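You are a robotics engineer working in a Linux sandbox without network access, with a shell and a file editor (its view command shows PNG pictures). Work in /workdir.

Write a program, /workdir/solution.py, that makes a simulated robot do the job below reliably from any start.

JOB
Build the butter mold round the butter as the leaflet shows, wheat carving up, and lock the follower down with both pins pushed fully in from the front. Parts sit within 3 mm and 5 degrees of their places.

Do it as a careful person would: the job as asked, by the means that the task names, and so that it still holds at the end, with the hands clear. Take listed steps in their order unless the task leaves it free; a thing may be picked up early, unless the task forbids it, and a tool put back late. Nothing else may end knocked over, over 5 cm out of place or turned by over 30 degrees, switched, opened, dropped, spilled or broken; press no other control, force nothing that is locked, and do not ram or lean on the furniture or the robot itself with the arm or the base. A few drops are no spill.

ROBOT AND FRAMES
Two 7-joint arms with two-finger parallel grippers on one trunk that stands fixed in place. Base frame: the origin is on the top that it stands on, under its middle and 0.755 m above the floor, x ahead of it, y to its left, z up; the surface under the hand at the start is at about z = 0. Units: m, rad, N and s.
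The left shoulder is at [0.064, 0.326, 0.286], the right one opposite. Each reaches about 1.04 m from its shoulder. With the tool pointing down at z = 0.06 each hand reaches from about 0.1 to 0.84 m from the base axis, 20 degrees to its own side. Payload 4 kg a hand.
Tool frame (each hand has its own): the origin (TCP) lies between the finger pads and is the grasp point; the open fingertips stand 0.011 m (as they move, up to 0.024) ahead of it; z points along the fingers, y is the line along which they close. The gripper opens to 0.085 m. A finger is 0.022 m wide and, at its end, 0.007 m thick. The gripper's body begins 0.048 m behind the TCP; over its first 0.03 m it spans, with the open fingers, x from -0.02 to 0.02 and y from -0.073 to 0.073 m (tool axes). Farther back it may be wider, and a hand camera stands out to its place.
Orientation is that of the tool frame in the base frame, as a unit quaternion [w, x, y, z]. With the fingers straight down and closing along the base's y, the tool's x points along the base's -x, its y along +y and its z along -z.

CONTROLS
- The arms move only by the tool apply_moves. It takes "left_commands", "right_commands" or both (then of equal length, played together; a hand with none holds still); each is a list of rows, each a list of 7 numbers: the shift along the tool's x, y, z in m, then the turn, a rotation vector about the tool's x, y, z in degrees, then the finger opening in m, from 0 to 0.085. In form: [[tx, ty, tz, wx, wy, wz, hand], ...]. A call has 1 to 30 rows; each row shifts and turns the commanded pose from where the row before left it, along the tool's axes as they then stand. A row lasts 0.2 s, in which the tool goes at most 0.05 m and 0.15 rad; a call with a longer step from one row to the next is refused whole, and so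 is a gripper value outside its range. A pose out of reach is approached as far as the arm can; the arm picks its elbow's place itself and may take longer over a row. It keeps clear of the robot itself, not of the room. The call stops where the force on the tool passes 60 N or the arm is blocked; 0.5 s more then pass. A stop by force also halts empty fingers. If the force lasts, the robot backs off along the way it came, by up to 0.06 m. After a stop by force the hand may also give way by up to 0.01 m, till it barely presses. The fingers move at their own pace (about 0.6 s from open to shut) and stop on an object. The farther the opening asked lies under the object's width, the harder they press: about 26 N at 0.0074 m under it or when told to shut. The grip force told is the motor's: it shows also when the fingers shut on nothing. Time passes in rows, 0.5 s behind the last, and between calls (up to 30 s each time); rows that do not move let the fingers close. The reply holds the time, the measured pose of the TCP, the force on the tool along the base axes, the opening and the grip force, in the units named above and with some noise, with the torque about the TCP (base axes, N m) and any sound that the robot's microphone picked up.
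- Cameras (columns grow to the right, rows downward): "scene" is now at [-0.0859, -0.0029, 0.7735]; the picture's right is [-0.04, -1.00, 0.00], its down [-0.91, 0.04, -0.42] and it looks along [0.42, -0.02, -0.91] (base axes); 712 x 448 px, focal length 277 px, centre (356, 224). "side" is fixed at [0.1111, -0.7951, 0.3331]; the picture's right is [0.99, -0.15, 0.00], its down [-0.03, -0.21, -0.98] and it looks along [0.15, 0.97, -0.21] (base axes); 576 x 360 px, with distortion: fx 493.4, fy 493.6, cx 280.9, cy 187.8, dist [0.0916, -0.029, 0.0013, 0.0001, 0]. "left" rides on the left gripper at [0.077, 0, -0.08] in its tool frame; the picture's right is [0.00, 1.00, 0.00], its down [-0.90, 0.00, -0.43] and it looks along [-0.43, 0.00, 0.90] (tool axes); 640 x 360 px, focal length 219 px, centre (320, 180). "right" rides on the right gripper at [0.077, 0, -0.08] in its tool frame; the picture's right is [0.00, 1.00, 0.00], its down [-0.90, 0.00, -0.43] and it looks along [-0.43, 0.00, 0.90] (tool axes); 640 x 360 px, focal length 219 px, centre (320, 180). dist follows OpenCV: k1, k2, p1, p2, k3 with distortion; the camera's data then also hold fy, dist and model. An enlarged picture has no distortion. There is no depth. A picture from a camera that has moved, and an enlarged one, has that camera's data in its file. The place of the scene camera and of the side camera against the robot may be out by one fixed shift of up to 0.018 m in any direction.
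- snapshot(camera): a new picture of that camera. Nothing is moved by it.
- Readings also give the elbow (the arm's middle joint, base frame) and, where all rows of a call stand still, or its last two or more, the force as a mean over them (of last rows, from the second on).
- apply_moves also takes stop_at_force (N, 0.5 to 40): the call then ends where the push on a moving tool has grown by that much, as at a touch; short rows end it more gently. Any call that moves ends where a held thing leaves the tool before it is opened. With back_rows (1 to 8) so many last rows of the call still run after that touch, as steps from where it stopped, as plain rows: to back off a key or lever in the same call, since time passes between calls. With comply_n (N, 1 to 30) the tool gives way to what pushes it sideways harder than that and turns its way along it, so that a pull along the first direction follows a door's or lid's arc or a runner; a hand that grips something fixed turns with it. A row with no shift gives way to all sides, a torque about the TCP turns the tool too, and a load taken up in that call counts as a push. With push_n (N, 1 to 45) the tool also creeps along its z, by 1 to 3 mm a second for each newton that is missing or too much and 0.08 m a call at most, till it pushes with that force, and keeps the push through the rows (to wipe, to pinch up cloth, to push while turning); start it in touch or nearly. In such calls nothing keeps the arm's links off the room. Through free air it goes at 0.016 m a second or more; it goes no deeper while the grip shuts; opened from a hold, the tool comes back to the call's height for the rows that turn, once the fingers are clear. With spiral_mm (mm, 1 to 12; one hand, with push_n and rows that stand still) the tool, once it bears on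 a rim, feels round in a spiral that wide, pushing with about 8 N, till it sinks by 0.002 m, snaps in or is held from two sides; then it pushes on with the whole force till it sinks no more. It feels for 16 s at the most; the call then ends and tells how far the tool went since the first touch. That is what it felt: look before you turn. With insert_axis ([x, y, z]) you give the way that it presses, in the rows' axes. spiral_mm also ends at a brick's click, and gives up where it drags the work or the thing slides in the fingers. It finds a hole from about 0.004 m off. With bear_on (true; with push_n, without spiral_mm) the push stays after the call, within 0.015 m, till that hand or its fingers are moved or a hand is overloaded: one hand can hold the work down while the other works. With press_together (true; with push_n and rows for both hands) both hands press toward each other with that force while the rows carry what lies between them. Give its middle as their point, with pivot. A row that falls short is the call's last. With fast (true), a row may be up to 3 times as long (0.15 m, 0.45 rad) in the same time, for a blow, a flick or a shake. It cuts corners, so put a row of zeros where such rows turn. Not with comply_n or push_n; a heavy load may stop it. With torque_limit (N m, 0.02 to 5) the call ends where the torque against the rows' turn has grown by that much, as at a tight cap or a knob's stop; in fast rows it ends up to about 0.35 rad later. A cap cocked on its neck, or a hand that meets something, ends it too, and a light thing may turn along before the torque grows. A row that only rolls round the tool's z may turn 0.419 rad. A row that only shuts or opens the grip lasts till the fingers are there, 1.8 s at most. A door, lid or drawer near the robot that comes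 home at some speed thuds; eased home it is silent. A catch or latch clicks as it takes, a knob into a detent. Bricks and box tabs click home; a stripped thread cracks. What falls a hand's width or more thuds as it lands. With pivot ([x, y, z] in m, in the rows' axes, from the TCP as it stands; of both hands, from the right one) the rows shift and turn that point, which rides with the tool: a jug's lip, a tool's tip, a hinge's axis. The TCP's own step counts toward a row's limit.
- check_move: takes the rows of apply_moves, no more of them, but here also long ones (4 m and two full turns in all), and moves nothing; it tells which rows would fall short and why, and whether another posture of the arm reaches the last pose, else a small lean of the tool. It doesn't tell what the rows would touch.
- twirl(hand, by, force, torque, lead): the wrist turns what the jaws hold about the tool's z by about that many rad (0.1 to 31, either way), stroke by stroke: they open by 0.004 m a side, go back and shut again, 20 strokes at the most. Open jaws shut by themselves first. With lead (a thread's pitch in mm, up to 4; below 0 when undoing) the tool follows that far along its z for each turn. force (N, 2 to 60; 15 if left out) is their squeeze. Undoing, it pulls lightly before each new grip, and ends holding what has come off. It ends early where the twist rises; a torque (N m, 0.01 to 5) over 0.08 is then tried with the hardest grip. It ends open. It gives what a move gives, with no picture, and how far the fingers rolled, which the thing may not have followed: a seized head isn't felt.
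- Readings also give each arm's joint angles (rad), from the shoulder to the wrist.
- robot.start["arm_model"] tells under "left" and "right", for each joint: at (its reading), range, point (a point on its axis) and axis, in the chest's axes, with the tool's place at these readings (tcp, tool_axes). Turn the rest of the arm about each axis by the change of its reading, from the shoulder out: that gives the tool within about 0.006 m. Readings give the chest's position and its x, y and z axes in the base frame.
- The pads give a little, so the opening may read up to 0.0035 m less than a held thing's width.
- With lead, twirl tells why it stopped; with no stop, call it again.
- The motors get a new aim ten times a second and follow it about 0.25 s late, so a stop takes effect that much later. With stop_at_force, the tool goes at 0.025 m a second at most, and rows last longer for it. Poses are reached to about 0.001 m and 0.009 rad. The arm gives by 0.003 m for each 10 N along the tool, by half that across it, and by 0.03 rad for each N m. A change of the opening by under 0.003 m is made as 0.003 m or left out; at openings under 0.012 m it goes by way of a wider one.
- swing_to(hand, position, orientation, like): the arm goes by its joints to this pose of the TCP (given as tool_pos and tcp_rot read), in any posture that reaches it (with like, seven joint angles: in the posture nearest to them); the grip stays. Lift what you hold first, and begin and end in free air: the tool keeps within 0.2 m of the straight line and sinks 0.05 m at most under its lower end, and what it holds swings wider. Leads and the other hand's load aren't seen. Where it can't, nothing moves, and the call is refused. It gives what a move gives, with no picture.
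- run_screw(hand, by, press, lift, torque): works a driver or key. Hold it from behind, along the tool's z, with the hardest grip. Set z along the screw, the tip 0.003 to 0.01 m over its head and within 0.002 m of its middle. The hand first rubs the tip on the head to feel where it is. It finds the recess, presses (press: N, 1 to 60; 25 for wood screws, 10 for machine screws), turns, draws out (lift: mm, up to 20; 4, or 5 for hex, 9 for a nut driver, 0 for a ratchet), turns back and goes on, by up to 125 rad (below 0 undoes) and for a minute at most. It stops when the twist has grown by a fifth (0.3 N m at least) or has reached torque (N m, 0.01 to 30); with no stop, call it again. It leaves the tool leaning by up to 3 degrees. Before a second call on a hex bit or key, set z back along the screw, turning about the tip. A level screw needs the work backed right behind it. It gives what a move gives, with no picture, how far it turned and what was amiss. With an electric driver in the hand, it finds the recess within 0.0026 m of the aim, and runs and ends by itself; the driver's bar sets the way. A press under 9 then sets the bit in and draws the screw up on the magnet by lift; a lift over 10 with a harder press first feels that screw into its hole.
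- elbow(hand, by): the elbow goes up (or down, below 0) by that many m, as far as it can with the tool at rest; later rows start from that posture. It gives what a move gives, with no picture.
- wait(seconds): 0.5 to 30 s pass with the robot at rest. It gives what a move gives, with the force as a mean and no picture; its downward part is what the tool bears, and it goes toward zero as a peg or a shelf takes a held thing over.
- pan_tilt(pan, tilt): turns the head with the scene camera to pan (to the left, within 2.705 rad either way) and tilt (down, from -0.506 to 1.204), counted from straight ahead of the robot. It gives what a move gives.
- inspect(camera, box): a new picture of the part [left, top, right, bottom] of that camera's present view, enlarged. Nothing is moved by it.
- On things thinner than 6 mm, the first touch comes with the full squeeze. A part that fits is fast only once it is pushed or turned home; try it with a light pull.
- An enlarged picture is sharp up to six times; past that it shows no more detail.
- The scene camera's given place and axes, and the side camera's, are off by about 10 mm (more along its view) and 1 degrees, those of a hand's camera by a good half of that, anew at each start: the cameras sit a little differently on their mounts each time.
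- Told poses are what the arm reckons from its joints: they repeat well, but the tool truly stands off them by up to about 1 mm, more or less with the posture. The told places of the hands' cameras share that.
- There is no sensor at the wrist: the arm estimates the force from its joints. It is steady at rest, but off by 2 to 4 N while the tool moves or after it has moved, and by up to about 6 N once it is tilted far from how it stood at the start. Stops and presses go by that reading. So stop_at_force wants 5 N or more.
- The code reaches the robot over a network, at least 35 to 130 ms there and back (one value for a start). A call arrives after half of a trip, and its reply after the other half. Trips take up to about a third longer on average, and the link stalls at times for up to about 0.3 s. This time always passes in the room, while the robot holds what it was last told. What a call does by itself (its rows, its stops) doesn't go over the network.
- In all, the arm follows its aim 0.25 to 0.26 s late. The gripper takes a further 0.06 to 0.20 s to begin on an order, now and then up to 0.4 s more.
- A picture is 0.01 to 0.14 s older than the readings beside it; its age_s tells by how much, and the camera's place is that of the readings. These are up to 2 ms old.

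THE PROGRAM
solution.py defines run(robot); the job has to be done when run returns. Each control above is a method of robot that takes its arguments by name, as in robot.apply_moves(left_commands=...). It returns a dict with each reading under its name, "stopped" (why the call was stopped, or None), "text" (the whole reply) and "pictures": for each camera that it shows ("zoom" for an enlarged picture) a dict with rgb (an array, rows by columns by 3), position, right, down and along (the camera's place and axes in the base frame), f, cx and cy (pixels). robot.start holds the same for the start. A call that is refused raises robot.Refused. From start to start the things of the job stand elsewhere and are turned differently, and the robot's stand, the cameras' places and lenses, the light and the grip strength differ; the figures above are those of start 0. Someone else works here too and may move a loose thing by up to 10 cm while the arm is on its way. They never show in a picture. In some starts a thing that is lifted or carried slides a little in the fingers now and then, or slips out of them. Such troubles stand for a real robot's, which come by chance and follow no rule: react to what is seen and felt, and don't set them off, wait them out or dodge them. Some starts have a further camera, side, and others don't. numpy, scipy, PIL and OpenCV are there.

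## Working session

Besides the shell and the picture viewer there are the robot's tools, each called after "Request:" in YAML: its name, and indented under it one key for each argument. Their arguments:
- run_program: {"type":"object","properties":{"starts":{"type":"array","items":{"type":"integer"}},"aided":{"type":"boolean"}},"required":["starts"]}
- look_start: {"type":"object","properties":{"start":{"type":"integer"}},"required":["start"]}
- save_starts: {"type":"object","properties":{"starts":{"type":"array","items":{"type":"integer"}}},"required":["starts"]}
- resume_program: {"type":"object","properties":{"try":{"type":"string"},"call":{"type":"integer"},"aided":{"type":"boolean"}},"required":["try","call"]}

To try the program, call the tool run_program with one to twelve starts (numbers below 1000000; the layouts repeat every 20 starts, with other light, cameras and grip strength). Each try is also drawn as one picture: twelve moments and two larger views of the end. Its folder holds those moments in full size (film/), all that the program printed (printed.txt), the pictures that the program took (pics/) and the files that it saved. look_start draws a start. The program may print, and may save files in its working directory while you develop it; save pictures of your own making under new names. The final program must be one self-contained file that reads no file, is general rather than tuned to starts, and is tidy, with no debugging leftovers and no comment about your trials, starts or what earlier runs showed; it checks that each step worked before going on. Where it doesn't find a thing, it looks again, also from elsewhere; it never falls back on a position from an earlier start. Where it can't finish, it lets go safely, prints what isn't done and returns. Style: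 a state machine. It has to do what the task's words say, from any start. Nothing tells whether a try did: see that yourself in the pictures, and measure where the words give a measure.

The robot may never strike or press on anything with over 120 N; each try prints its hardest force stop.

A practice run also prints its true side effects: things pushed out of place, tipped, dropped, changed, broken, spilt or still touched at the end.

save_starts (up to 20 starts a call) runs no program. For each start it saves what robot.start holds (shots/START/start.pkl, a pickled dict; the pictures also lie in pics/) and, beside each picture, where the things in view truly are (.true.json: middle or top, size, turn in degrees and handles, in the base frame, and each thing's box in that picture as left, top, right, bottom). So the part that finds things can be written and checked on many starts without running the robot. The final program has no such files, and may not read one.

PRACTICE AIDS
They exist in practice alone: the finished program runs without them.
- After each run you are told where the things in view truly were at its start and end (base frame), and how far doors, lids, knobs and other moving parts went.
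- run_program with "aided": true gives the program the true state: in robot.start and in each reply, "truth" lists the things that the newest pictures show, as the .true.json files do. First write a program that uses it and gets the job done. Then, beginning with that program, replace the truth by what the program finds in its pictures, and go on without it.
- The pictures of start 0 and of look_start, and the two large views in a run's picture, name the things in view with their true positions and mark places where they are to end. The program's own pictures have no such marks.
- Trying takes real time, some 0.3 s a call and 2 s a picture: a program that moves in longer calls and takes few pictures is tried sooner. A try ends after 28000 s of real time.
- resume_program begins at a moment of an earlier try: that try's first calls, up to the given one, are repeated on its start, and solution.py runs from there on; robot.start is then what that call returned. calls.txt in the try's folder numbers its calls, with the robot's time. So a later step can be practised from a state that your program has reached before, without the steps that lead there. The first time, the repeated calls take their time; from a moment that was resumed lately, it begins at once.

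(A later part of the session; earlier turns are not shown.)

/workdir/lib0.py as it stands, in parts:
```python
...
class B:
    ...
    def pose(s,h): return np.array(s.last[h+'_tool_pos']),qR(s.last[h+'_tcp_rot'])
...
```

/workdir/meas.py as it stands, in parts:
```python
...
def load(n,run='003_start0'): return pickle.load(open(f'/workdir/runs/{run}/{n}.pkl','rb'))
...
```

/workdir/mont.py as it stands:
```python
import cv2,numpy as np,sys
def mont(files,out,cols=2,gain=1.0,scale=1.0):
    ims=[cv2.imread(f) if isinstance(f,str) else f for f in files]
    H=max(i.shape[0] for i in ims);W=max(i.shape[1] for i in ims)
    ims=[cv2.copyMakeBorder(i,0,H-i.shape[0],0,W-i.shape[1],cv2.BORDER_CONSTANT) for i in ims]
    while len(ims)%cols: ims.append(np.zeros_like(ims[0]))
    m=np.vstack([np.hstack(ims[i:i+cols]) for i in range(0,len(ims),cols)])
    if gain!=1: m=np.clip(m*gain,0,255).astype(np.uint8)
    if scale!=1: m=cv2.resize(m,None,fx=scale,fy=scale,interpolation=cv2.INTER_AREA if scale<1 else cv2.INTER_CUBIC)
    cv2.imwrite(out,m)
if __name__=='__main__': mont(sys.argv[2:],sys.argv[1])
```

Request:
run_program:
  starts: [1]

```text
start 1: the program ran to its end; ended at 79 s after 68 calls; force stops 0; side effects: none; picture: runs/005_start1/film.png
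truly, at the start (base frame, m): carved wheat block middle [0.188, 0.265, 0.018], turned -97.0 degrees; short end wall middle [0.305, 0.265, 0.046], turned 0.0 degrees; long side wall middle [0.28, -0.235, 0.046], turned -90.0 degrees; locking pin middle [0.186, -0.19, 0.03], turned -90.0 degrees; short end wall middle [0.305, 0.2, 0.046], turned 0.0 degrees; long side wall middle [0.345, -0.235, 0.046], turned -90.0 degrees; locking pin middle [0.186, -0.265, 0.03], turned -90.0 degrees; worked butter middle [0.338, 0.045, 0.023], turned -90.0 degrees; follower middle [0.25, 0.135, 0.039], turned 0.0 degrees; dinner candle middle [0.602, 0.371, 0.238], turned 63.0 degrees; leaflet middle [0.615, 0.05, 0.133], turned -90.0 degrees; candlestick middle [0.601, 0.37, 0.07], turned -122.0 degrees; butter making board middle [0.25, -0.02, 0.017], turned -90.0 degrees; soapstone slab middle [0.215, -0.02, 0.028], turned -90.0 degrees; dinner candle middle [0.645, 0.539, 0.238], turned 95.0 degrees
truly, at the end (base frame, m): carved wheat block middle [0.188, 0.265, 0.018], turned -97.0 degrees; short end wall middle [0.305, 0.265, 0.046], turned 0.0 degrees; long side wall middle [0.28, -0.235, 0.046], turned -90.0 degrees; locking pin middle [0.186, -0.19, 0.03], turned -90.0 degrees; short end wall middle [0.305, 0.2, 0.046], turned 0.0 degrees; long side wall middle [0.345, -0.235, 0.046], turned -90.0 degrees; locking pin middle [0.186, -0.265, 0.03], turned -90.0 degrees; worked butter middle [0.338, 0.045, 0.023], turned -90.0 degrees; follower middle [0.25, 0.135, 0.039], turned 0.0 degrees; soapstone slab middle [0.215, -0.02, 0.028], turned -90.0 degrees; butter making board middle [0.25, -0.02, 0.017], turned -90.0 degrees; dinner candle middle [0.602, 0.371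, 0.238], turned 63.0 degrees; leaflet middle [0.615, 0.05, 0.133], turned -90.0 degrees; candlestick middle [0.601, 0.37, 0.07], turned -122.0 degrees; dinner candle middle [0.645, 0.539, 0.238], turned 95.0 degrees
.00
updn   cmd   9.20  15.00  -0.00 |   0.00   0.00   0.00  got   8.64  15.44   0.17 |  -0.00   0.11  -0.00
updn   cmd   9.40  15.00  -0.00 |   0.00   0.00   0.00  got   8.74  15.33  -0.33 |  -0.00   0.11  -0.00
updn   cmd   9.60  15.00  -0.00 |   0.00   0.00   0.00  got   8.74  15.34   0.17 |  -0.00   0.11  -0.00
updn   cmd   9.80  15.00  -0.00 |   0.00   0.00   0.00  got   9.14  15.34   0.17 |  -0.00   0.11  -0.00
updn   cmd  10.00  15.00  -0.00 |   0.00   0.00   0.00  got   9.34  15.64   0.07 |   0.00   0.00   0.00
updn   cmd  10.20  15.00  -0.00 |   0.00   0.00   0.00  got   9.54  15.54  -0.33 |  -0.00   0.11  -0.00
r.7    cmd  10.20  15.00  -0.00 |  -0.00   0.00   0.70  got   9.44  15.44  -0.33 |  -0.00   0.12   0.92
r.7    cmd  10.20  15.00  -0.00 |  -0.00  -0.00   1.40  got   9.44  15.44  -0.33 |  -0.00   0.12   1.49
r.7    cmd  10.20  15.00  -0.00 |   0.00   0.00   2.10  got   9.44  15.34  -0.23 |  -0.00   0.12   2.29
r.7    cmd  10.20  15.00  -0.00 |   0.00   0.00   2.80  got   9.34  15.34  -0.23 |  -0.00   0.12   2.86
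r.7    cmd  10.20  15.00  -0.00 |   0.00  -0.00   3.50  got   9.34  15.34  -0.23 |  -0.00   0.12   3.78
r.7    cmd  10.20  15.00  -0.00 |   0.00  -0.00   4.20  got   9.34  15.34  -0.23 |  -0.00   0.12   4.36
rback  cmd  10.20  15.00  -0.00 |   0.00  -0.00   4.30  got   9.34  15.44  -0.33 |   0.00   0.00   4.70
rback  cmd  10.20  15.00  -0.00 |  -0.00   0.00   4.40  got   9.44  15.44  -0.03 |   0.11   0.12   4.81
rback  cmd  10.20  15.00  -0.00 |   0.00   0.00   4.50  got   9.54  15.54   0.07 |   0.11   0.12   4.93
rback  cmd  10.20  15.00  -0.00 |   0.00   0.00   4.60  got   9.64  15.64   0.17 |   0.23   0.12   5.04
rback  cmd  10.20  15.00  -0.00 |  -0.00   0.00   4.70  got   9.54  15.54   0.37 |   0.23   0.12   4.93
rback  cmd  10.20  15.00  -0.00 |   0.00   0.00   4.80  got   9.64  15.44  -0.03 |  -0.11   0.23   5.16
both   cmd  10.40  15.03  -0.00 |  -0.00   0.00   4.90  got  10.74  15.74  -0.23 |  -0.11   0.23   5.27
both   cmd  10.60  15.06  -0.00 |   0.00   0.00   5.00  got  10.04  15.54  -0.23 |  -0.23   0.12   5.27
both   cmd  10.79  15.09  -0.00 |   0.00   0.00   5.10  got  11.14  15.74   0.07 |  -0.23   0.12   5.27
both   cmd  10.99  15.12  -0.00 |  -0.00   0.00   5.20  got  10.84  15.44  -0.03 |   0.23   0.01   5.50
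both   cmd  11.19  15.16  -0.00 |   0.00   0.00   5.30  got  10.64  15.34   0.07 |   0.11   0.01   5.50
both   cmd  11.39  15.19  -0.00 |  -0.00   0.00   5.40  got  10.74  15.94  -0.03 |   0.00   0.01   5.50
```

```bash
cd /workdir; cat runs/005_start1/printed.txt | head -40
```

```text
right [0.265, -0.05, 0.16] -> [0.264, -0.0508, 0.1599] None [0.344, 0.403, -0.777, 2.03, 0.374, 0.857, 1.813]
st.2   cmd   0.20  -0.00  -0.00 |   0.00   0.00   0.00  got   0.00   0.00   0.00 |   0.00   0.00   0.00
st.2   cmd   0.40  -0.00  -0.00 |   0.00   0.00   0.00  got   0.00   0.00   0.00 |   0.00   0.00   0.00
st.2   cmd   0.60  -0.00  -0.00 |   0.00   0.00   0.00  got   0.00   0.00   0.00 |   0.00   0.00   0.00
st.2   cmd   0.80  -0.00  -0.00 |   0.00   0.00   0.00  got   0.00   0.00   0.00 |   0.00   0.00   0.00
st.2   cmd   1.00  -0.00  -0.00 |   0.00   0.00   0.00  got   1.00   0.10  -0.00 |   0.00   0.00   0.00
st.2   cmd   1.20  -0.00  -0.00 |   0.00   0.00   0.00  got   1.00   0.10   0.10 |   0.00   0.00   0.00
st.2   cmd   1.40  -0.00  -0.00 |   0.00   0.00   0.00  got   1.00   0.10   0.10 |   0.00   0.00   0.00
st.2   cmd   1.60  -0.00  -0.00 |   0.00   0.00   0.00  got   1.00   0.10   0.10 |   0.00   0.00   0.00
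st.2   cmd   1.80  -0.00  -0.00 |   0.00   0.00   0.00  got   1.00   0.10   0.10 |   0.00   0.00   0.00
st.2   cmd   2.00  -0.00  -0.00 |   0.00   0.00   0.00  got   2.00   0.41   0.20 |   0.00   0.00   0.00
st.2   cmd   2.20  -0.00  -0.00 |   0.00   0.00   0.00  got   2.00   0.41   0.20 |   0.00   0.00   0.00
st.2   cmd   2.40  -0.00  -0.00 |   0.00   0.00   0.00  got   2.00   0.41   0.20 |   0.00   0.00   0.00
st.2   cmd   2.20  -0.00  -0.00 |   0.00   0.00   0.00  got   2.00   0.41   0.20 |   0.00   0.00   0.00
st.2   cmd   2.00  -0.00  -0.00 |   0.00   0.00   0.00  got   2.00   0.41   0.20 |   0.00   0.00   0.00
st.2   cmd   1.80  -0.00  -0.00 |   0.00   0.00   0.00  got   2.00   0.41   0.20 |   0.00   0.00   0.00
st.2   cmd   1.60  -0.00  -0.00 |   0.00   0.00   0.00  got   0.80   0.20   0.30 |   0.00   0.00   0.00
st.2   cmd   1.40  -0.00  -0.00 |   0.00   0.00   0.00  got   0.80   0.20   0.20 |   0.00   0.00   0.00
st.2   cmd   1.20  -0.00  -0.00 |   0.00   0.00   0.00  got   0.80   0.20   0.20 |   0.00   0.00   0.00
st.2   cmd   1.00  -0.00  -0.00 |   0.00   0.00   0.00  got   0.80   0.20   0.20 |   0.00   0.00   0.00
st.2   cmd   0.80  -0.00  -0.00 |   0.00   0.00   0.00  got   0.80   0.20   0.20 |   0.00   0.00   0.00
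st.2   cmd   0.60  -0.00  -0.00 |   0.00   0.00   0.00  got  -0.20  -0.10   0.20 |   0.00   0.00   0.00
st.2   cmd   0.40  -0.00  -0.00 |   0.00   0.00   0.00  got  -0.10  -0.10   0.20 |   0.00   0.00   0.00
st.2   cmd   0.20  -0.00  -0.00 |   0.00   0.00   0.00  got  -0.10  -0.10   0.20 |   0.00   0.00   0.00
st.2   cmd   0.00   0.00   0.00 |   0.00   0.00   0.00  got  -0.10  -0.10   0.20 |   0.00   0.00   0.00
1.3    cmd   1.30   0.00  -0.00 |   0.00   0.00   0.00  got   0.80   0.00   0.20 |   0.00   0.00   0.00
1.3    cmd   2.60   0.00  -0.00 |   0.00   0.00   0.00  got   1.80   0.21   0.10 |   0.00   0.00   0.00
1.3    cmd   3.90   0.00  -0.00 |   0.00   0.00   0.00  got   3.30   0.51   0.10 |   0.00   0.00   0.00
1.3    cmd   5.20   0.00  -0.00 |   0.00   0.00   0.00  got   4.20   0.42   0.10 |   0.00   0.00   0.00
1.3    cmd   6.50   0.00  -0.00 |   0.00   0.00   0.00  got   5.60   0.72   0.10 |   0.00   0.00   0.00
1.3    cmd   7.80   0.00  -0.00 |   0.00   0.00   0.00  got   7.20  -0.07   0.10 |   0.00   0.00   0.00
2.3    cmd   7.80   2.30  -0.00 |   0.00   0.00   0.00  got   7.79   2.73   0.19 |   0.11   0.11  -0.00
2.3    cmd   7.80   4.60  -0.00 |   0.00   0.00   0.00  got   7.38   5.03   0.29 |   0.11   0.11  -0.00
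2.3    cmd   7.80   6.90  -0.00 |   0.00   0.00   0.00  got   7.27   7.13   0.29 |  -0.00   0.11  -0.00
2.3    cmd   7.80   9.20  -0.00 |   0.00   0.00   0.00  got   7.66   9.83   0.28 |   0.00   0.00   0.00
2.3    cmd   7.80  11.50  -0.00 |   0.00   0.00   0.00  got   7.35  11.73   0.48 |   0.00   0.00   0.00
2.3    cmd   7.80  13.80  -0.00 |   0.00   0.00   0.00  got   6.95  13.63   0.47 |   0.00   0.00   0.00
back   cmd   8.00  14.00  -0.00 |   0.00   0.00   0.00  got   7.34  14.03   0.47 |  -0.00   0.11  -0.00
back   cmd   8.20  14.20  -0.00 |   0.00   0.00   0.00  got   7.74  14.63   0.47 |  -0.00   0.11  -0.00
back   cmd   8.40  14.40  -0.00 |   0.00   0.00   0.00  got   8.04  15.13   0.27 |  -0.00   0.11  -0.00
```

```bash
cd /workdir; cat > vis0.py <<'E'
import itertools
import cv2
import numpy as np
from scipy.spatial.transform import Rotation
MM=0.001
def unit(v): 
    v=np.asarray(v,float); return v/np.maximum(np.linalg.norm(v,axis=-1,keepdims=True),1e-12)
def frame(position=(0,0,0),rotation=None):
    T=np.eye(4); T[:3,3]=position
    if rotation is not None: T[:3,:3]=rotation
    return T
def turn(axis,deg): return frame(rotation=Rotation.from_euler(axis,deg,degrees=True).as_matrix())
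def shift(x=0,y=0,z=0): return frame((x,y,z))
def twist(v): return frame(v[:3],Rotation.from_rotvec(v[3:]).as_matrix())
def untwist(T): return np.r_[T[:3,3],Rotation.from_matrix(T[:3,:3]).as_rotvec()]
def inv(T): return frame(-T[:3,:3].T@T[:3,3],T[:3,:3].T)
def apply(T,P): return np.asarray(P)@T[:3,:3].T+T[:3,3]
class View:
    def __init__(s,pic,mount=np.eye(4)):
        axes=np.stack([pic['right'],pic['down'],pic['along']],1)
        s.told=frame(pic['position'],Rotation.from_matrix(axes).as_matrix()); s.pose=s.told@mount
        s.f=pic['f']; s.c=np.array([pic['cx'],pic['cy']])-0.5; s.rgb=pic['rgb']
        s.img=cv2.GaussianBlur(np.sqrt(pic['rgb'].astype(np.float32)/255),(0,0),0.6)
    def project(s,P):
        q=(np.asarray(P)-s.pose[:3,3])@s.pose[:3,:3]
        return s.c+s.f*q[...,:2]/np.maximum(q[...,2:],1e-4)
    def inside(s,uv,m=3): return (uv[...,0]>m)&(uv[...,1]>m)&(uv[...,0]<s.rgb.shape[1]-1-m)&(uv[...,1]<s.rgb.shape[0]-1-m)
    def sample(s,img,uv):
        uv=uv.astype(np.float32); sh=uv.shape[:-1]; uv=uv.reshape(sh[0],-1,2)
        return cv2.remap(img,uv[...,0],uv[...,1],cv2.INTER_LINEAR,borderMode=cv2.BORDER_REPLICATE).reshape(*sh,*img.shape[2:])
def carve(adds,cuts=()):
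    allb=np.array(list(adds)+list(cuts),float).reshape(-1,3,2)
    grid=[np.unique(allb[:,a]) for a in range(3)]
    mid=np.stack(np.meshgrid(*[(g[1:]+g[:-1])/2 for g in grid],indexing='ij'),-1)
    ins=lambda b:((mid>b[:,0])&(mid<b[:,1])).all(-1)
    full=np.zeros(mid.shape[:3],bool)
    for b in allb[:len(adds)]: full|=ins(b)
    for b in allb[len(adds):]: full&=~ins(b)
    boxes=[[[grid[a][i[a]],grid[a][i[a]+1]] for a in range(3)] for i in np.argwhere(full)]
    pad=np.pad(full,1); edges=[]
    for a in range(3):
        b,c=(a+1)%3,(a+2)%3; cells=pad.transpose(a,b,c)[1:-1].astype(int)
        count=cells[:,1:,1:]+cells[:,:-1,1:]+cells[:,1:,:-1]+cells[:,:-1,:-1]
        for j,k in itertools.product(range(len(grid[b])),range(len(grid[c]))):
            steps=np.diff(np.r_[0,count[:,j,k]==1,0].astype(int))
            for i0,i1 in zip(np.flatnonzero(steps==1),np.flatnonzero(steps==-1)):
                e=np.zeros((2,3)); e[:,a]=grid[a][[i0,i1]]; e[:,b]=grid[b][j]; e[:,c]=grid[c][k]; edges.append(e)
    return np.array(boxes)*MM,np.array(edges)*MM
def blocked(P,eye,boxes,gap=0.0006):
    d=eye-P; L=np.linalg.norm(d,axis=1,keepdims=True); d=d/L; d=np.where(np.abs(d)<1e-9,1e-9,d)
    t=(boxes[None]-P[:,None,:,None])/d[:,None,:,None]
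    near,far=t.min(-1).max(-1),t.max(-1).min(-1)
    return ((far>np.maximum(near,gap)+1e-5)&(near<L)).any(1)
def samples(edges,step):
    P,D,I=[],[],[]
    for i,(a,b) in enumerate(edges):
        L=np.linalg.norm(b-a); n=max(1,int(L/step)); t=(np.arange(n)+1)/(n+1)
        P.append(a+t[:,None]*(b-a)); D.append(np.tile((b-a)/L,(n,1))); I+= [i]*n
    return np.vstack(P),np.vstack(D),np.array(I)
def find(view,P,D,reach):
    uv=view.project(P); t=unit(view.project(P+D*1e-4)-uv); n=t[:,::-1]*[1,-1]
    r=int(np.ceil(reach))+2; off=np.arange(-r,r+1.)
    pts=uv[:,None,None]+off[None,:,None,None]*n[:,None,None]+np.arange(-2,3.)[None,None,:,None]*t[:,None,None]
    prof=view.sample(view.img,pts).mean(2)
    g=np.linalg.norm(prof[:,2:]-prof[:,:-2],axis=-1)/2; off=off[1:-1]
    a,b,c=g[:,:-2],g[:,1:-1],g[:,2:]
    peak=(b>a)&(b>=c)&(b>0.004)
    pos=off[1:-1]+0.5*(a-c)/np.minimum(a-2*b+c,-1e-9)
    score=np.where(peak,np.sqrt(b)*np.exp(-0.5*(pos/(0.6*reach))**2),0)
    k=score.argmax(1); i=np.arange(len(P))
    return uv,n,pos[i,k],np.where(score[i,k]>0,b[i,k],0)
def fit(model,T,views,sigma,reaches=(16,10,6,4,3,2.5),occ=(),step=0.003):
    boxes,edges=model; P0,D0,I0=samples(edges,step); T0=T
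    W=np.diag(1/np.array(sigma,float)**2)
    for reach in reaches:
        data=[]
        for v in views:
            P=apply(T,P0); ok=v.inside(v.project(P))&~blocked(P0,apply(inv(T),v.pose[:3,3]),boxes)
            for To,bo in occ: ok&=~blocked(apply(inv(To),P),apply(inv(To),v.pose[:3,3]),bo)
            uv,n,d,g=find(v,P[ok],D0[ok]@T[:3,:3].T,reach); k=g>0
            data.append((v,P0[ok][k],uv[k]+d[k,None]*n[k],n[k],np.minimum(g[k]/0.02,1),I0[ok][k]))
        for it in range(5):
            H=W.copy(); g=-W@untwist(inv(T0)@T); res=[]
            for v,P,q,n,w,I in data:
                uv=v.project(apply(T,P)); r=((q-uv)*n).sum(1)
                J=np.stack([((v.project(apply(T@twist(e*1e-5),P))-uv)*n).sum(1)/1e-5 for e in np.eye(6)],1)
                ww=w/(1+(r/(0.2*reach))**2)**2/(0.3*reach)**2
                H+=J.T@(J*ww[:,None]); g+=J.T@(ww*r); res.append(r)
            T=T@twist(np.linalg.solve(H,g))
    return T,data,res
def draw(view,model,T,data=None,k=2,gain=1.3):
    im=cv2.resize(np.clip(view.rgb[...,::-1]*gain,0,255).astype(np.uint8),None,fx=k,fy=k,interpolation=cv2.INTER_CUBIC)
    P0,D0,I0=samples(model[1],0.001); ok=~blocked(P0,apply(inv(T),view.pose[:3,3]),model[0])
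    for u in view.project(apply(T,P0[ok])):
        if np.abs(u).max()<5000: cv2.circle(im,tuple(np.round((u+0.5)*k-0.5).astype(int).tolist()),0,(0,255,0))
    if data is not None:
        for u in data[2]: cv2.circle(im,tuple(np.round((u+0.5)*k-0.5).astype(int).tolist()),1,(0,0,255))
    return im
E
cat > m1.py <<'E'
from vis0 import *
from meas import load
np.set_printoptions(precision=2,suppress=True,linewidth=160)
def sym(x0,x1,y0,y1,z0,z1): return [(*sorted((sx*x0,sx*x1)),*sorted((sy*y0,sy*y1)),z0,z1) for sx in(1,-1) for sy in (1,-1)]
H=26
slab=carve([(-66,66,-105,105,-H,0)],[(27.5,40.5,-90.5,90.5,-8,0),(-40.5,-27.5,-90.5,90.5,-8,0),(-54.5,54.5,50.5,63.5,-8,0),(-54.5,54.5,-63.5,-50.5,-8,0)])
top=(slab[0],np.array([e for e in slab[1] if (e[:,2]==0).all()]))
if __name__=='__main__':
  for n in ['r5_0','r5','r4_0','s1_0','s2_0']:
    v=View(load(n)); T=shift(0.265,0.03,0.032 if n[0]=='r' else 0.036)
    T,data,res=fit(top,T,[v],[0.01]*3+[0.02]*3,reaches=(24,16,12,8,6,4,3,2.5))
    print(n,untwist(T)*[1e3,1e3,1e3,57.3,57.3,57.3],len(res[0]),np.median(np.abs(res[0])))
    cv2.imwrite(f'v/f_{n}.png',draw(v,slab,T,data[0]))
E
python3 m1.py
```

```text
r5_0 [270.21  26.74  27.26  -0.07  -0.16   0.25] 560 0.19673033349957503
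r5 [270.19  26.61  27.19   0.    -0.06   0.26] 560 0.14288410845679622
r4_0 [267.47  36.25  27.63   0.32  -0.24   0.24] 513 0.17149173324418607
s1_0 [263.27  35.81  35.3    0.21  -0.3    0.39] 560 0.17037138544152086
s2_0 [263.39  35.87  35.29   0.2   -0.26   0.37] 560 0.16442514058173335
```

View /workdir/v/f_r5_0.png

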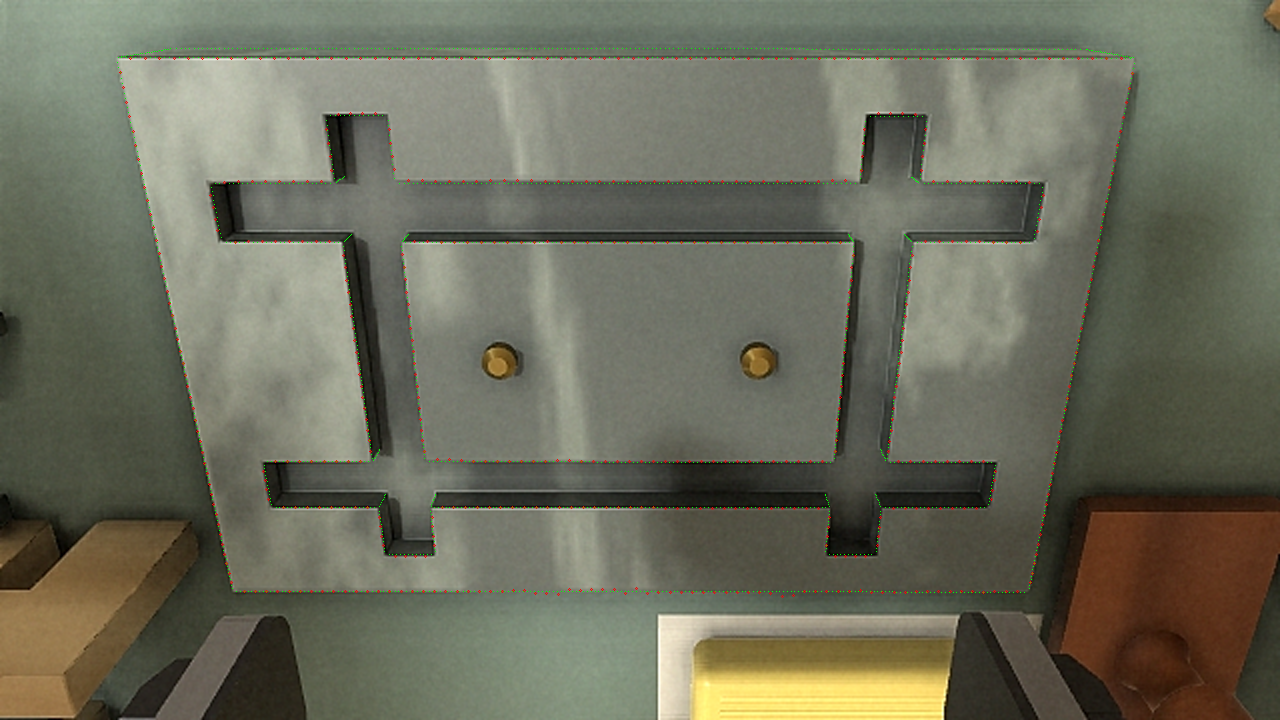

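```bash
cd /workdir; cat > m2.py <<'E'
from m1 import *
def edge_report(model,T,v,data,res):
    _,P,q,n,w,I=data
    for i in np.unique(I):
        m=I==i
        if m.sum()<3: continue
        e=model[1][i]*1000; ax=np.argmax(np.abs(e[1]-e[0])); out=[]
        for a in range(3):
            if a==ax: continue
            d=np.zeros(3); d[a]=1e-4
            J=((v.project(apply(T,P[m]+d))-v.project(apply(T,P[m])))*n[m]).sum(1)*10
            out.append('xyz'[a]+f'={e[0,a]:.1f}{np.median(res[m]/J):+.2f}' if abs(np.median(J))>0.5 else 'xyz'[a]+f'={e[0,a]:.1f}')
        print('  along','xyz'[ax],e[:,ax],*out,m.sum())
def ortho(v,T,A,B,O,ra,rb,res=0.2,gain=1.4,grid=5):
    a=np.arange(ra[0],ra[1]+1e-9,res); b=np.arange(rb[0],rb[1]+1e-9,res)
    P=(np.array(O)+a[None,:,None]*np.array(A)+b[:,None,None]*np.array(B))*MM
    uv=v.project(apply(T,P)).astype(np.float32)
    im=cv2.remap(np.ascontiguousarray(v.rgb[...,::-1]),uv[...,0],uv[...,1],cv2.INTER_CUBIC)
    im=np.clip(im*gain,0,255).astype(np.uint8)
    for x in np.arange(np.ceil(ra[0]/grid)*grid,ra[1],grid):
        i=int(round((x-ra[0])/res)); cv2.line(im,(i,0),(i,8),(0,255,255))
        if x%(2*grid)==0: cv2.putText(im,f'{x:.0f}',(i-8,20),0,0.35,(0,255,255))
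        for y in np.arange(np.ceil(rb[0]/grid)*grid,rb[1],grid):
            j=int(round((y-rb[0])/res)); cv2.circle(im,(i,j),1,(255,0,0),-1)
    for y in np.arange(np.ceil(rb[0]/grid)*grid,rb[1],grid):
        j=int(round((y-rb[0])/res)); cv2.line(im,(0,j),(8,j),(0,255,255))
        if y%(2*grid)==0: cv2.putText(im,f'{y:.0f}',(10,j+4),0,0.35,(0,255,255))
    return im
if __name__=='__main__':
    from mont import mont
    v=View(load('r5_0')); T=shift(0.270,0.0267,0.027)
    T,data,res=fit(top,T,[v],[0.01]*3+[0.02]*3,reaches=(6,4,3,2.5))
    edge_report(top,T,v,data[0],res[0])
    o1=ortho(v,T,[0,1,0],[0,0,-1],[40.5,0,0],(-100,0),(-10,20),0.1)
    long_=carve([(-90,90,-6,6,0,68)],[(50.5,63.5,-7,7,-1,34),(-63.5,-50.5,-7,7,-1,34)])
    v=View(load('r1_0')); T=shift(0.335,-0.188,0.001)@turn('z',90)
    T,data,res=fit(long_,T,[v],[0.01]*3+[0.01]*3,reaches=(10,8,6,4,3,2.5))
    print(untwist(T)*[1e3,1e3,1e3,57.3,57.3,57.3]); edge_report(long_,T,v,data[0],res[0])
    o2=ortho(v,T,[1,0,0],[0,0,-1],[0,6,0],(-100,100),(-80,10))
    v=View(load('r1_1'))
    o3=ortho(v,T,[1,0,0],[0,0,-1],[0,6,0],(0,100),(-75,5),0.1)
    mont([o1,o2,o3],'v/a.png',1)
E
python3 m2.py
```

```text
  along x [-66.  66.] y=-105.0-0.03 z=0.0+0.07 44
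  along x [-40.5 -27.5] y=-90.5-0.51 z=0.0+1.16 4
  along x [27.5 40.5] y=-90.5-0.45 z=0.0+1.00 4
  along x [-54.5 -40.5] y=-63.5-0.28 z=0.0+0.89 4
  along x [-27.5  27.5] y=-63.5-0.28 z=0.0+0.87 18
  along x [40.5 54.5] y=-63.5-0.19 z=0.0+0.60 4
  along x [-54.5 -40.5] y=-50.5+0.09 z=0.0-0.36 4
  along x [-27.5  27.5] y=-50.5-0.01 z=0.0+0.02 18
  along x [40.5 54.5] y=-50.5-0.02 z=0.0 4
  along x [-54.5 -40.5] y=50.5+0.03 z=0.0 4
  along x [-27.5  27.5] y=50.5+0.04 z=0.0 18
  along x [40.5 54.5] y=50.5+0.08 z=0.0 4
  along x [-54.5 -40.5] y=63.5+0.09 z=0.0+0.32 4
  along x [-27.5  27.5] y=63.5+0.31 z=0.0+1.14 18
  along x [40.5 54.5] y=63.5+0.18 z=0.0+0.64 4
  along x [-40.5 -27.5] y=90.5+0.41 z=0.0+1.02 4
  along x [27.5 40.5] y=90.5+0.42 z=0.0+1.05 4
  along x [-66.  66.] y=105.0-0.02 z=0.0-0.04 44
  along y [-105.  105.] x=-66.0+0.11 z=0.0 70
  along y [-63.5 -50.5] x=-54.5-0.42 z=0.0 4
  along y [50.5 63.5] x=-54.5-0.48 z=0.0 4
  along y [-90.5 -63.5] x=-40.5-0.40 z=0.0 8
  along y [-50.5  50.5] x=-40.5-0.42 z=0.0 33
  along y [63.5 90.5] x=-40.5-0.39 z=0.0 8
  along y [-90.5 -63.5] x=-27.5-0.10 z=0.0-0.40 8
  along y [-50.5  50.5] x=-27.5-0.05 z=0.0-0.20 33
  along y [63.5 90.5] x=-27.5-0.19 z=0.0-0.74 8
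  along y [-90.5 -63.5] x=27.5-0.08 z=0.0-0.15 8
  along y [-50.5  50.5] x=27.5-0.11 z=0.0-0.22 33
  along y [63.5 90.5] x=27.5-0.10 z=0.0-0.19 8
  along y [-90.5 -63.5] x=40.5+0.05 z=0.0+0.09 8
  along y [-50.5  50.5] x=40.5+0.04 z=0.0+0.08 33
  along y [63.5 90.5] x=40.5+0.06 z=0.0+0.10 8
  along y [-63.5 -50.5] x=54.5+0.44 z=0.0+0.69 4
  along y [50.5 63.5] x=54.5+0.36 z=0.0+0.56 4
  along y [-105.  105.] x=66.0-0.10 z=0.0-0.15 70
[ 335.49 -187.8     1.34   -0.14   -0.11   90.26]
  along x [-90.  90.] y=-6.0+0.08 z=68.0-0.10 59
  along x [-90.  -63.5] y=6.0+0.00 z=0.0-0.01 8
  along x [-50.5  50.5] y=6.0-1.03 z=0.0+2.24 33
  along x [63.5 90. ] y=6.0-0.05 z=0.0+0.12 8
  along x [-63.5 -50.5] y=6.0-0.48 z=34.0+0.87 4
  along x [50.5 63.5] y=6.0-0.20 z=34.0+0.37 4
  along x [-90.  90.] y=6.0-0.03 z=68.0+0.05 60
  along y [-6.  6.] x=-63.5-0.81 z=0.0 4
  along y [-6.  6.] x=63.5+0.62 z=0.0 4
  along y [-6.  6.] x=-90.0-0.09 z=68.0+0.14 4
  along y [-6.  6.] x=90.0-0.04 z=68.0-0.06 4
  along z [ 0. 68.] x=-90.0+0.03 y=6.0-0.03 22
  along z [ 0. 34.] x=-63.5-0.76 y=-6.0+1.22 4
  along z [ 0. 34.] x=-63.5-0.50 y=6.0+0.72 11
  along z [ 0. 34.] x=-50.5-0.06 y=6.0+0.10 11
  along z [ 0. 34.] x=50.5+0.08 y=6.0+0.16 11
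  along z [ 0. 34.] x=63.5+0.56 y=-6.0+1.01 4
  along z [ 0. 34.] x=63.5+0.52 y=6.0+0.83 11
  along z [ 0. 68.] x=90.0-0.01 y=6.0-0.01 22
```

View /workdir/v/a.png

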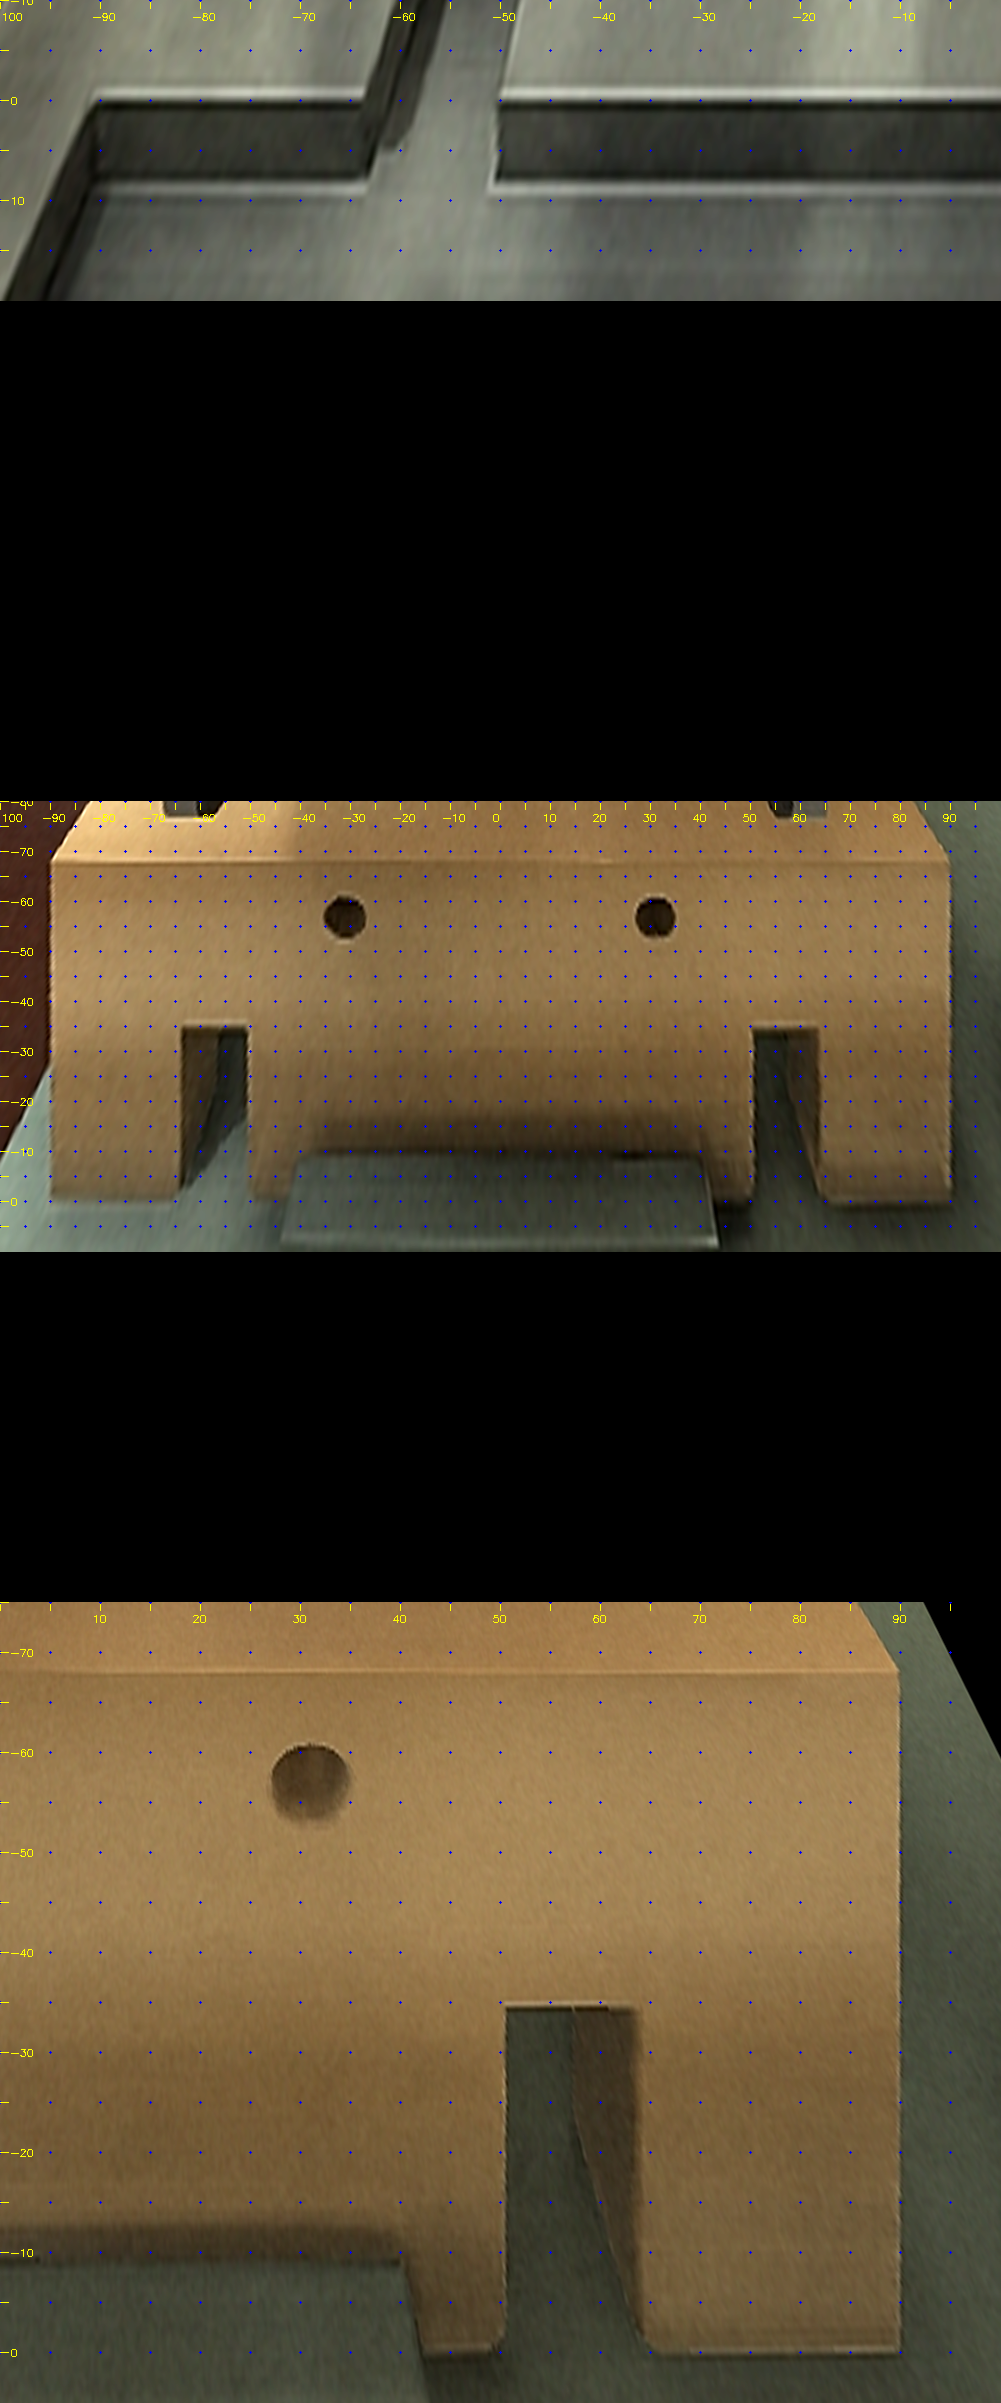

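```bash
cd /workdir; cat > m3.py <<'E'
from m2 import *
from mont import mont
from scipy.optimize import least_squares
# rough mounts from one slab view each
def mount(n,z):
    v=View(load(n)); T=shift(0.265,0.03,z)
    T,data,res=fit(top,T,[v],[0.01]*3+[0.02]*3,reaches=(24,16,12,8,6,4,3,2.5))
    return inv(v.told)@shift(0.265,0.03,0.038)@inv(T)@v.told
ER=mount('r5_0',0.03); EL=mount('s1_0',0.036)
print(untwist(ER)*1000,untwist(EL)*1000)
short=carve([(-54,54,-6,6,0,68)],[(27.4,40.6,-7,7,34,69),(-40.6,-27.4,-7,7,34,69)])
v=View(load('s3_0'),EL); T=shift(0.355,0.25,0.012)
T,data,res=fit(short,T,[v],[0.002]*3+[0.005]*3,reaches=(8,6,4,3,2.5))
print(untwist(T)*[1e3,1e3,1e3,57.3,57.3,57.3]); edge_report(short,T,v,data[0],res[0])
o1=ortho(v,T,[1,0,0],[0,0,-1],[0,6,0],(-60,60),(-80,10),0.2)
v=View(load('r3_0'),ER)
o2=ortho(v,shift(0.236,-0.14,0.03),[1,0,0],[0,-1,0],[0,0,0],(-60,60),(-20,20),0.1)
v=View(load('r2_0'),ER)
o3=ortho(v,shift(0.236,-0.14,0.03),[1,0,0],[0,-1,0],[0,0,0],(-60,60),(-20,20),0.1)
mont([o2,o3],'v/a.png',1)
mont([o1,'runs/003_start0/s4_0.png','runs/003_start0/s4_1.png','runs/003_start0/s5_0.png'],'v/b.png',2)
E
python3 m3.py
```

```text
[  3.35   0.59 -11.88   2.83  -0.67   4.44] [-4.55  4.01 -1.36  5.29 -6.31  4.53]
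[353.08 250.07  10.71   0.31  -0.03   0.09]
  along x [-54.  -40.6] y=-6.0+0.36 z=68.0-0.93 4
  along x [-27.4  27.4] y=-6.0+0.29 z=68.0-0.75 18
  along x [40.6 54. ] y=-6.0+0.08 z=68.0-0.20 4
  along x [-54.  54.] y=6.0+0.11 z=0.0 36
  along x [-40.6 -27.4] y=6.0-0.06 z=34.0+0.24 4
  along x [27.4 40.6] y=6.0-0.12 z=34.0+0.49 4
  along x [-54.  -40.6] y=6.0-0.04 z=68.0+0.14 4
  along x [-27.4  27.4] y=6.0-0.04 z=68.0+0.12 18
  along x [40.6 54. ] y=6.0-0.06 z=68.0+0.19 4
  along y [-6.  6.] x=-54.0-0.31 z=68.0+0.80 4
  along y [-6.  6.] x=-40.6-0.04 z=68.0+0.14 4
  along y [-6.  6.] x=-27.4+0.27 z=68.0-1.43 4
  along y [-6.  6.] x=27.4-0.14 z=68.0-0.65 4
  along y [-6.  6.] x=40.6+0.05 z=68.0+0.14 4
  along y [-6.  6.] x=54.0+0.41 z=68.0+0.97 4
  along z [ 0. 68.] x=-54.0+0.01 y=6.0-0.00 22
  along z [34. 68.] x=-40.6-0.92 y=-6.0+1.25 11
  along z [34. 68.] x=-40.6+0.14 y=6.0-0.14 11
  along z [34. 68.] x=-27.4+0.00 y=6.0-0.00 11
  along z [34. 68.] x=27.4+0.12 y=6.0+0.17 11
  along z [34. 68.] x=40.6+0.99 y=-6.0+1.20 11
  along z [34. 68.] x=40.6-0.14 y=6.0-0.13 11
  along z [ 0. 68.] x=54.0+0.02 y=6.0+0.01 22
```

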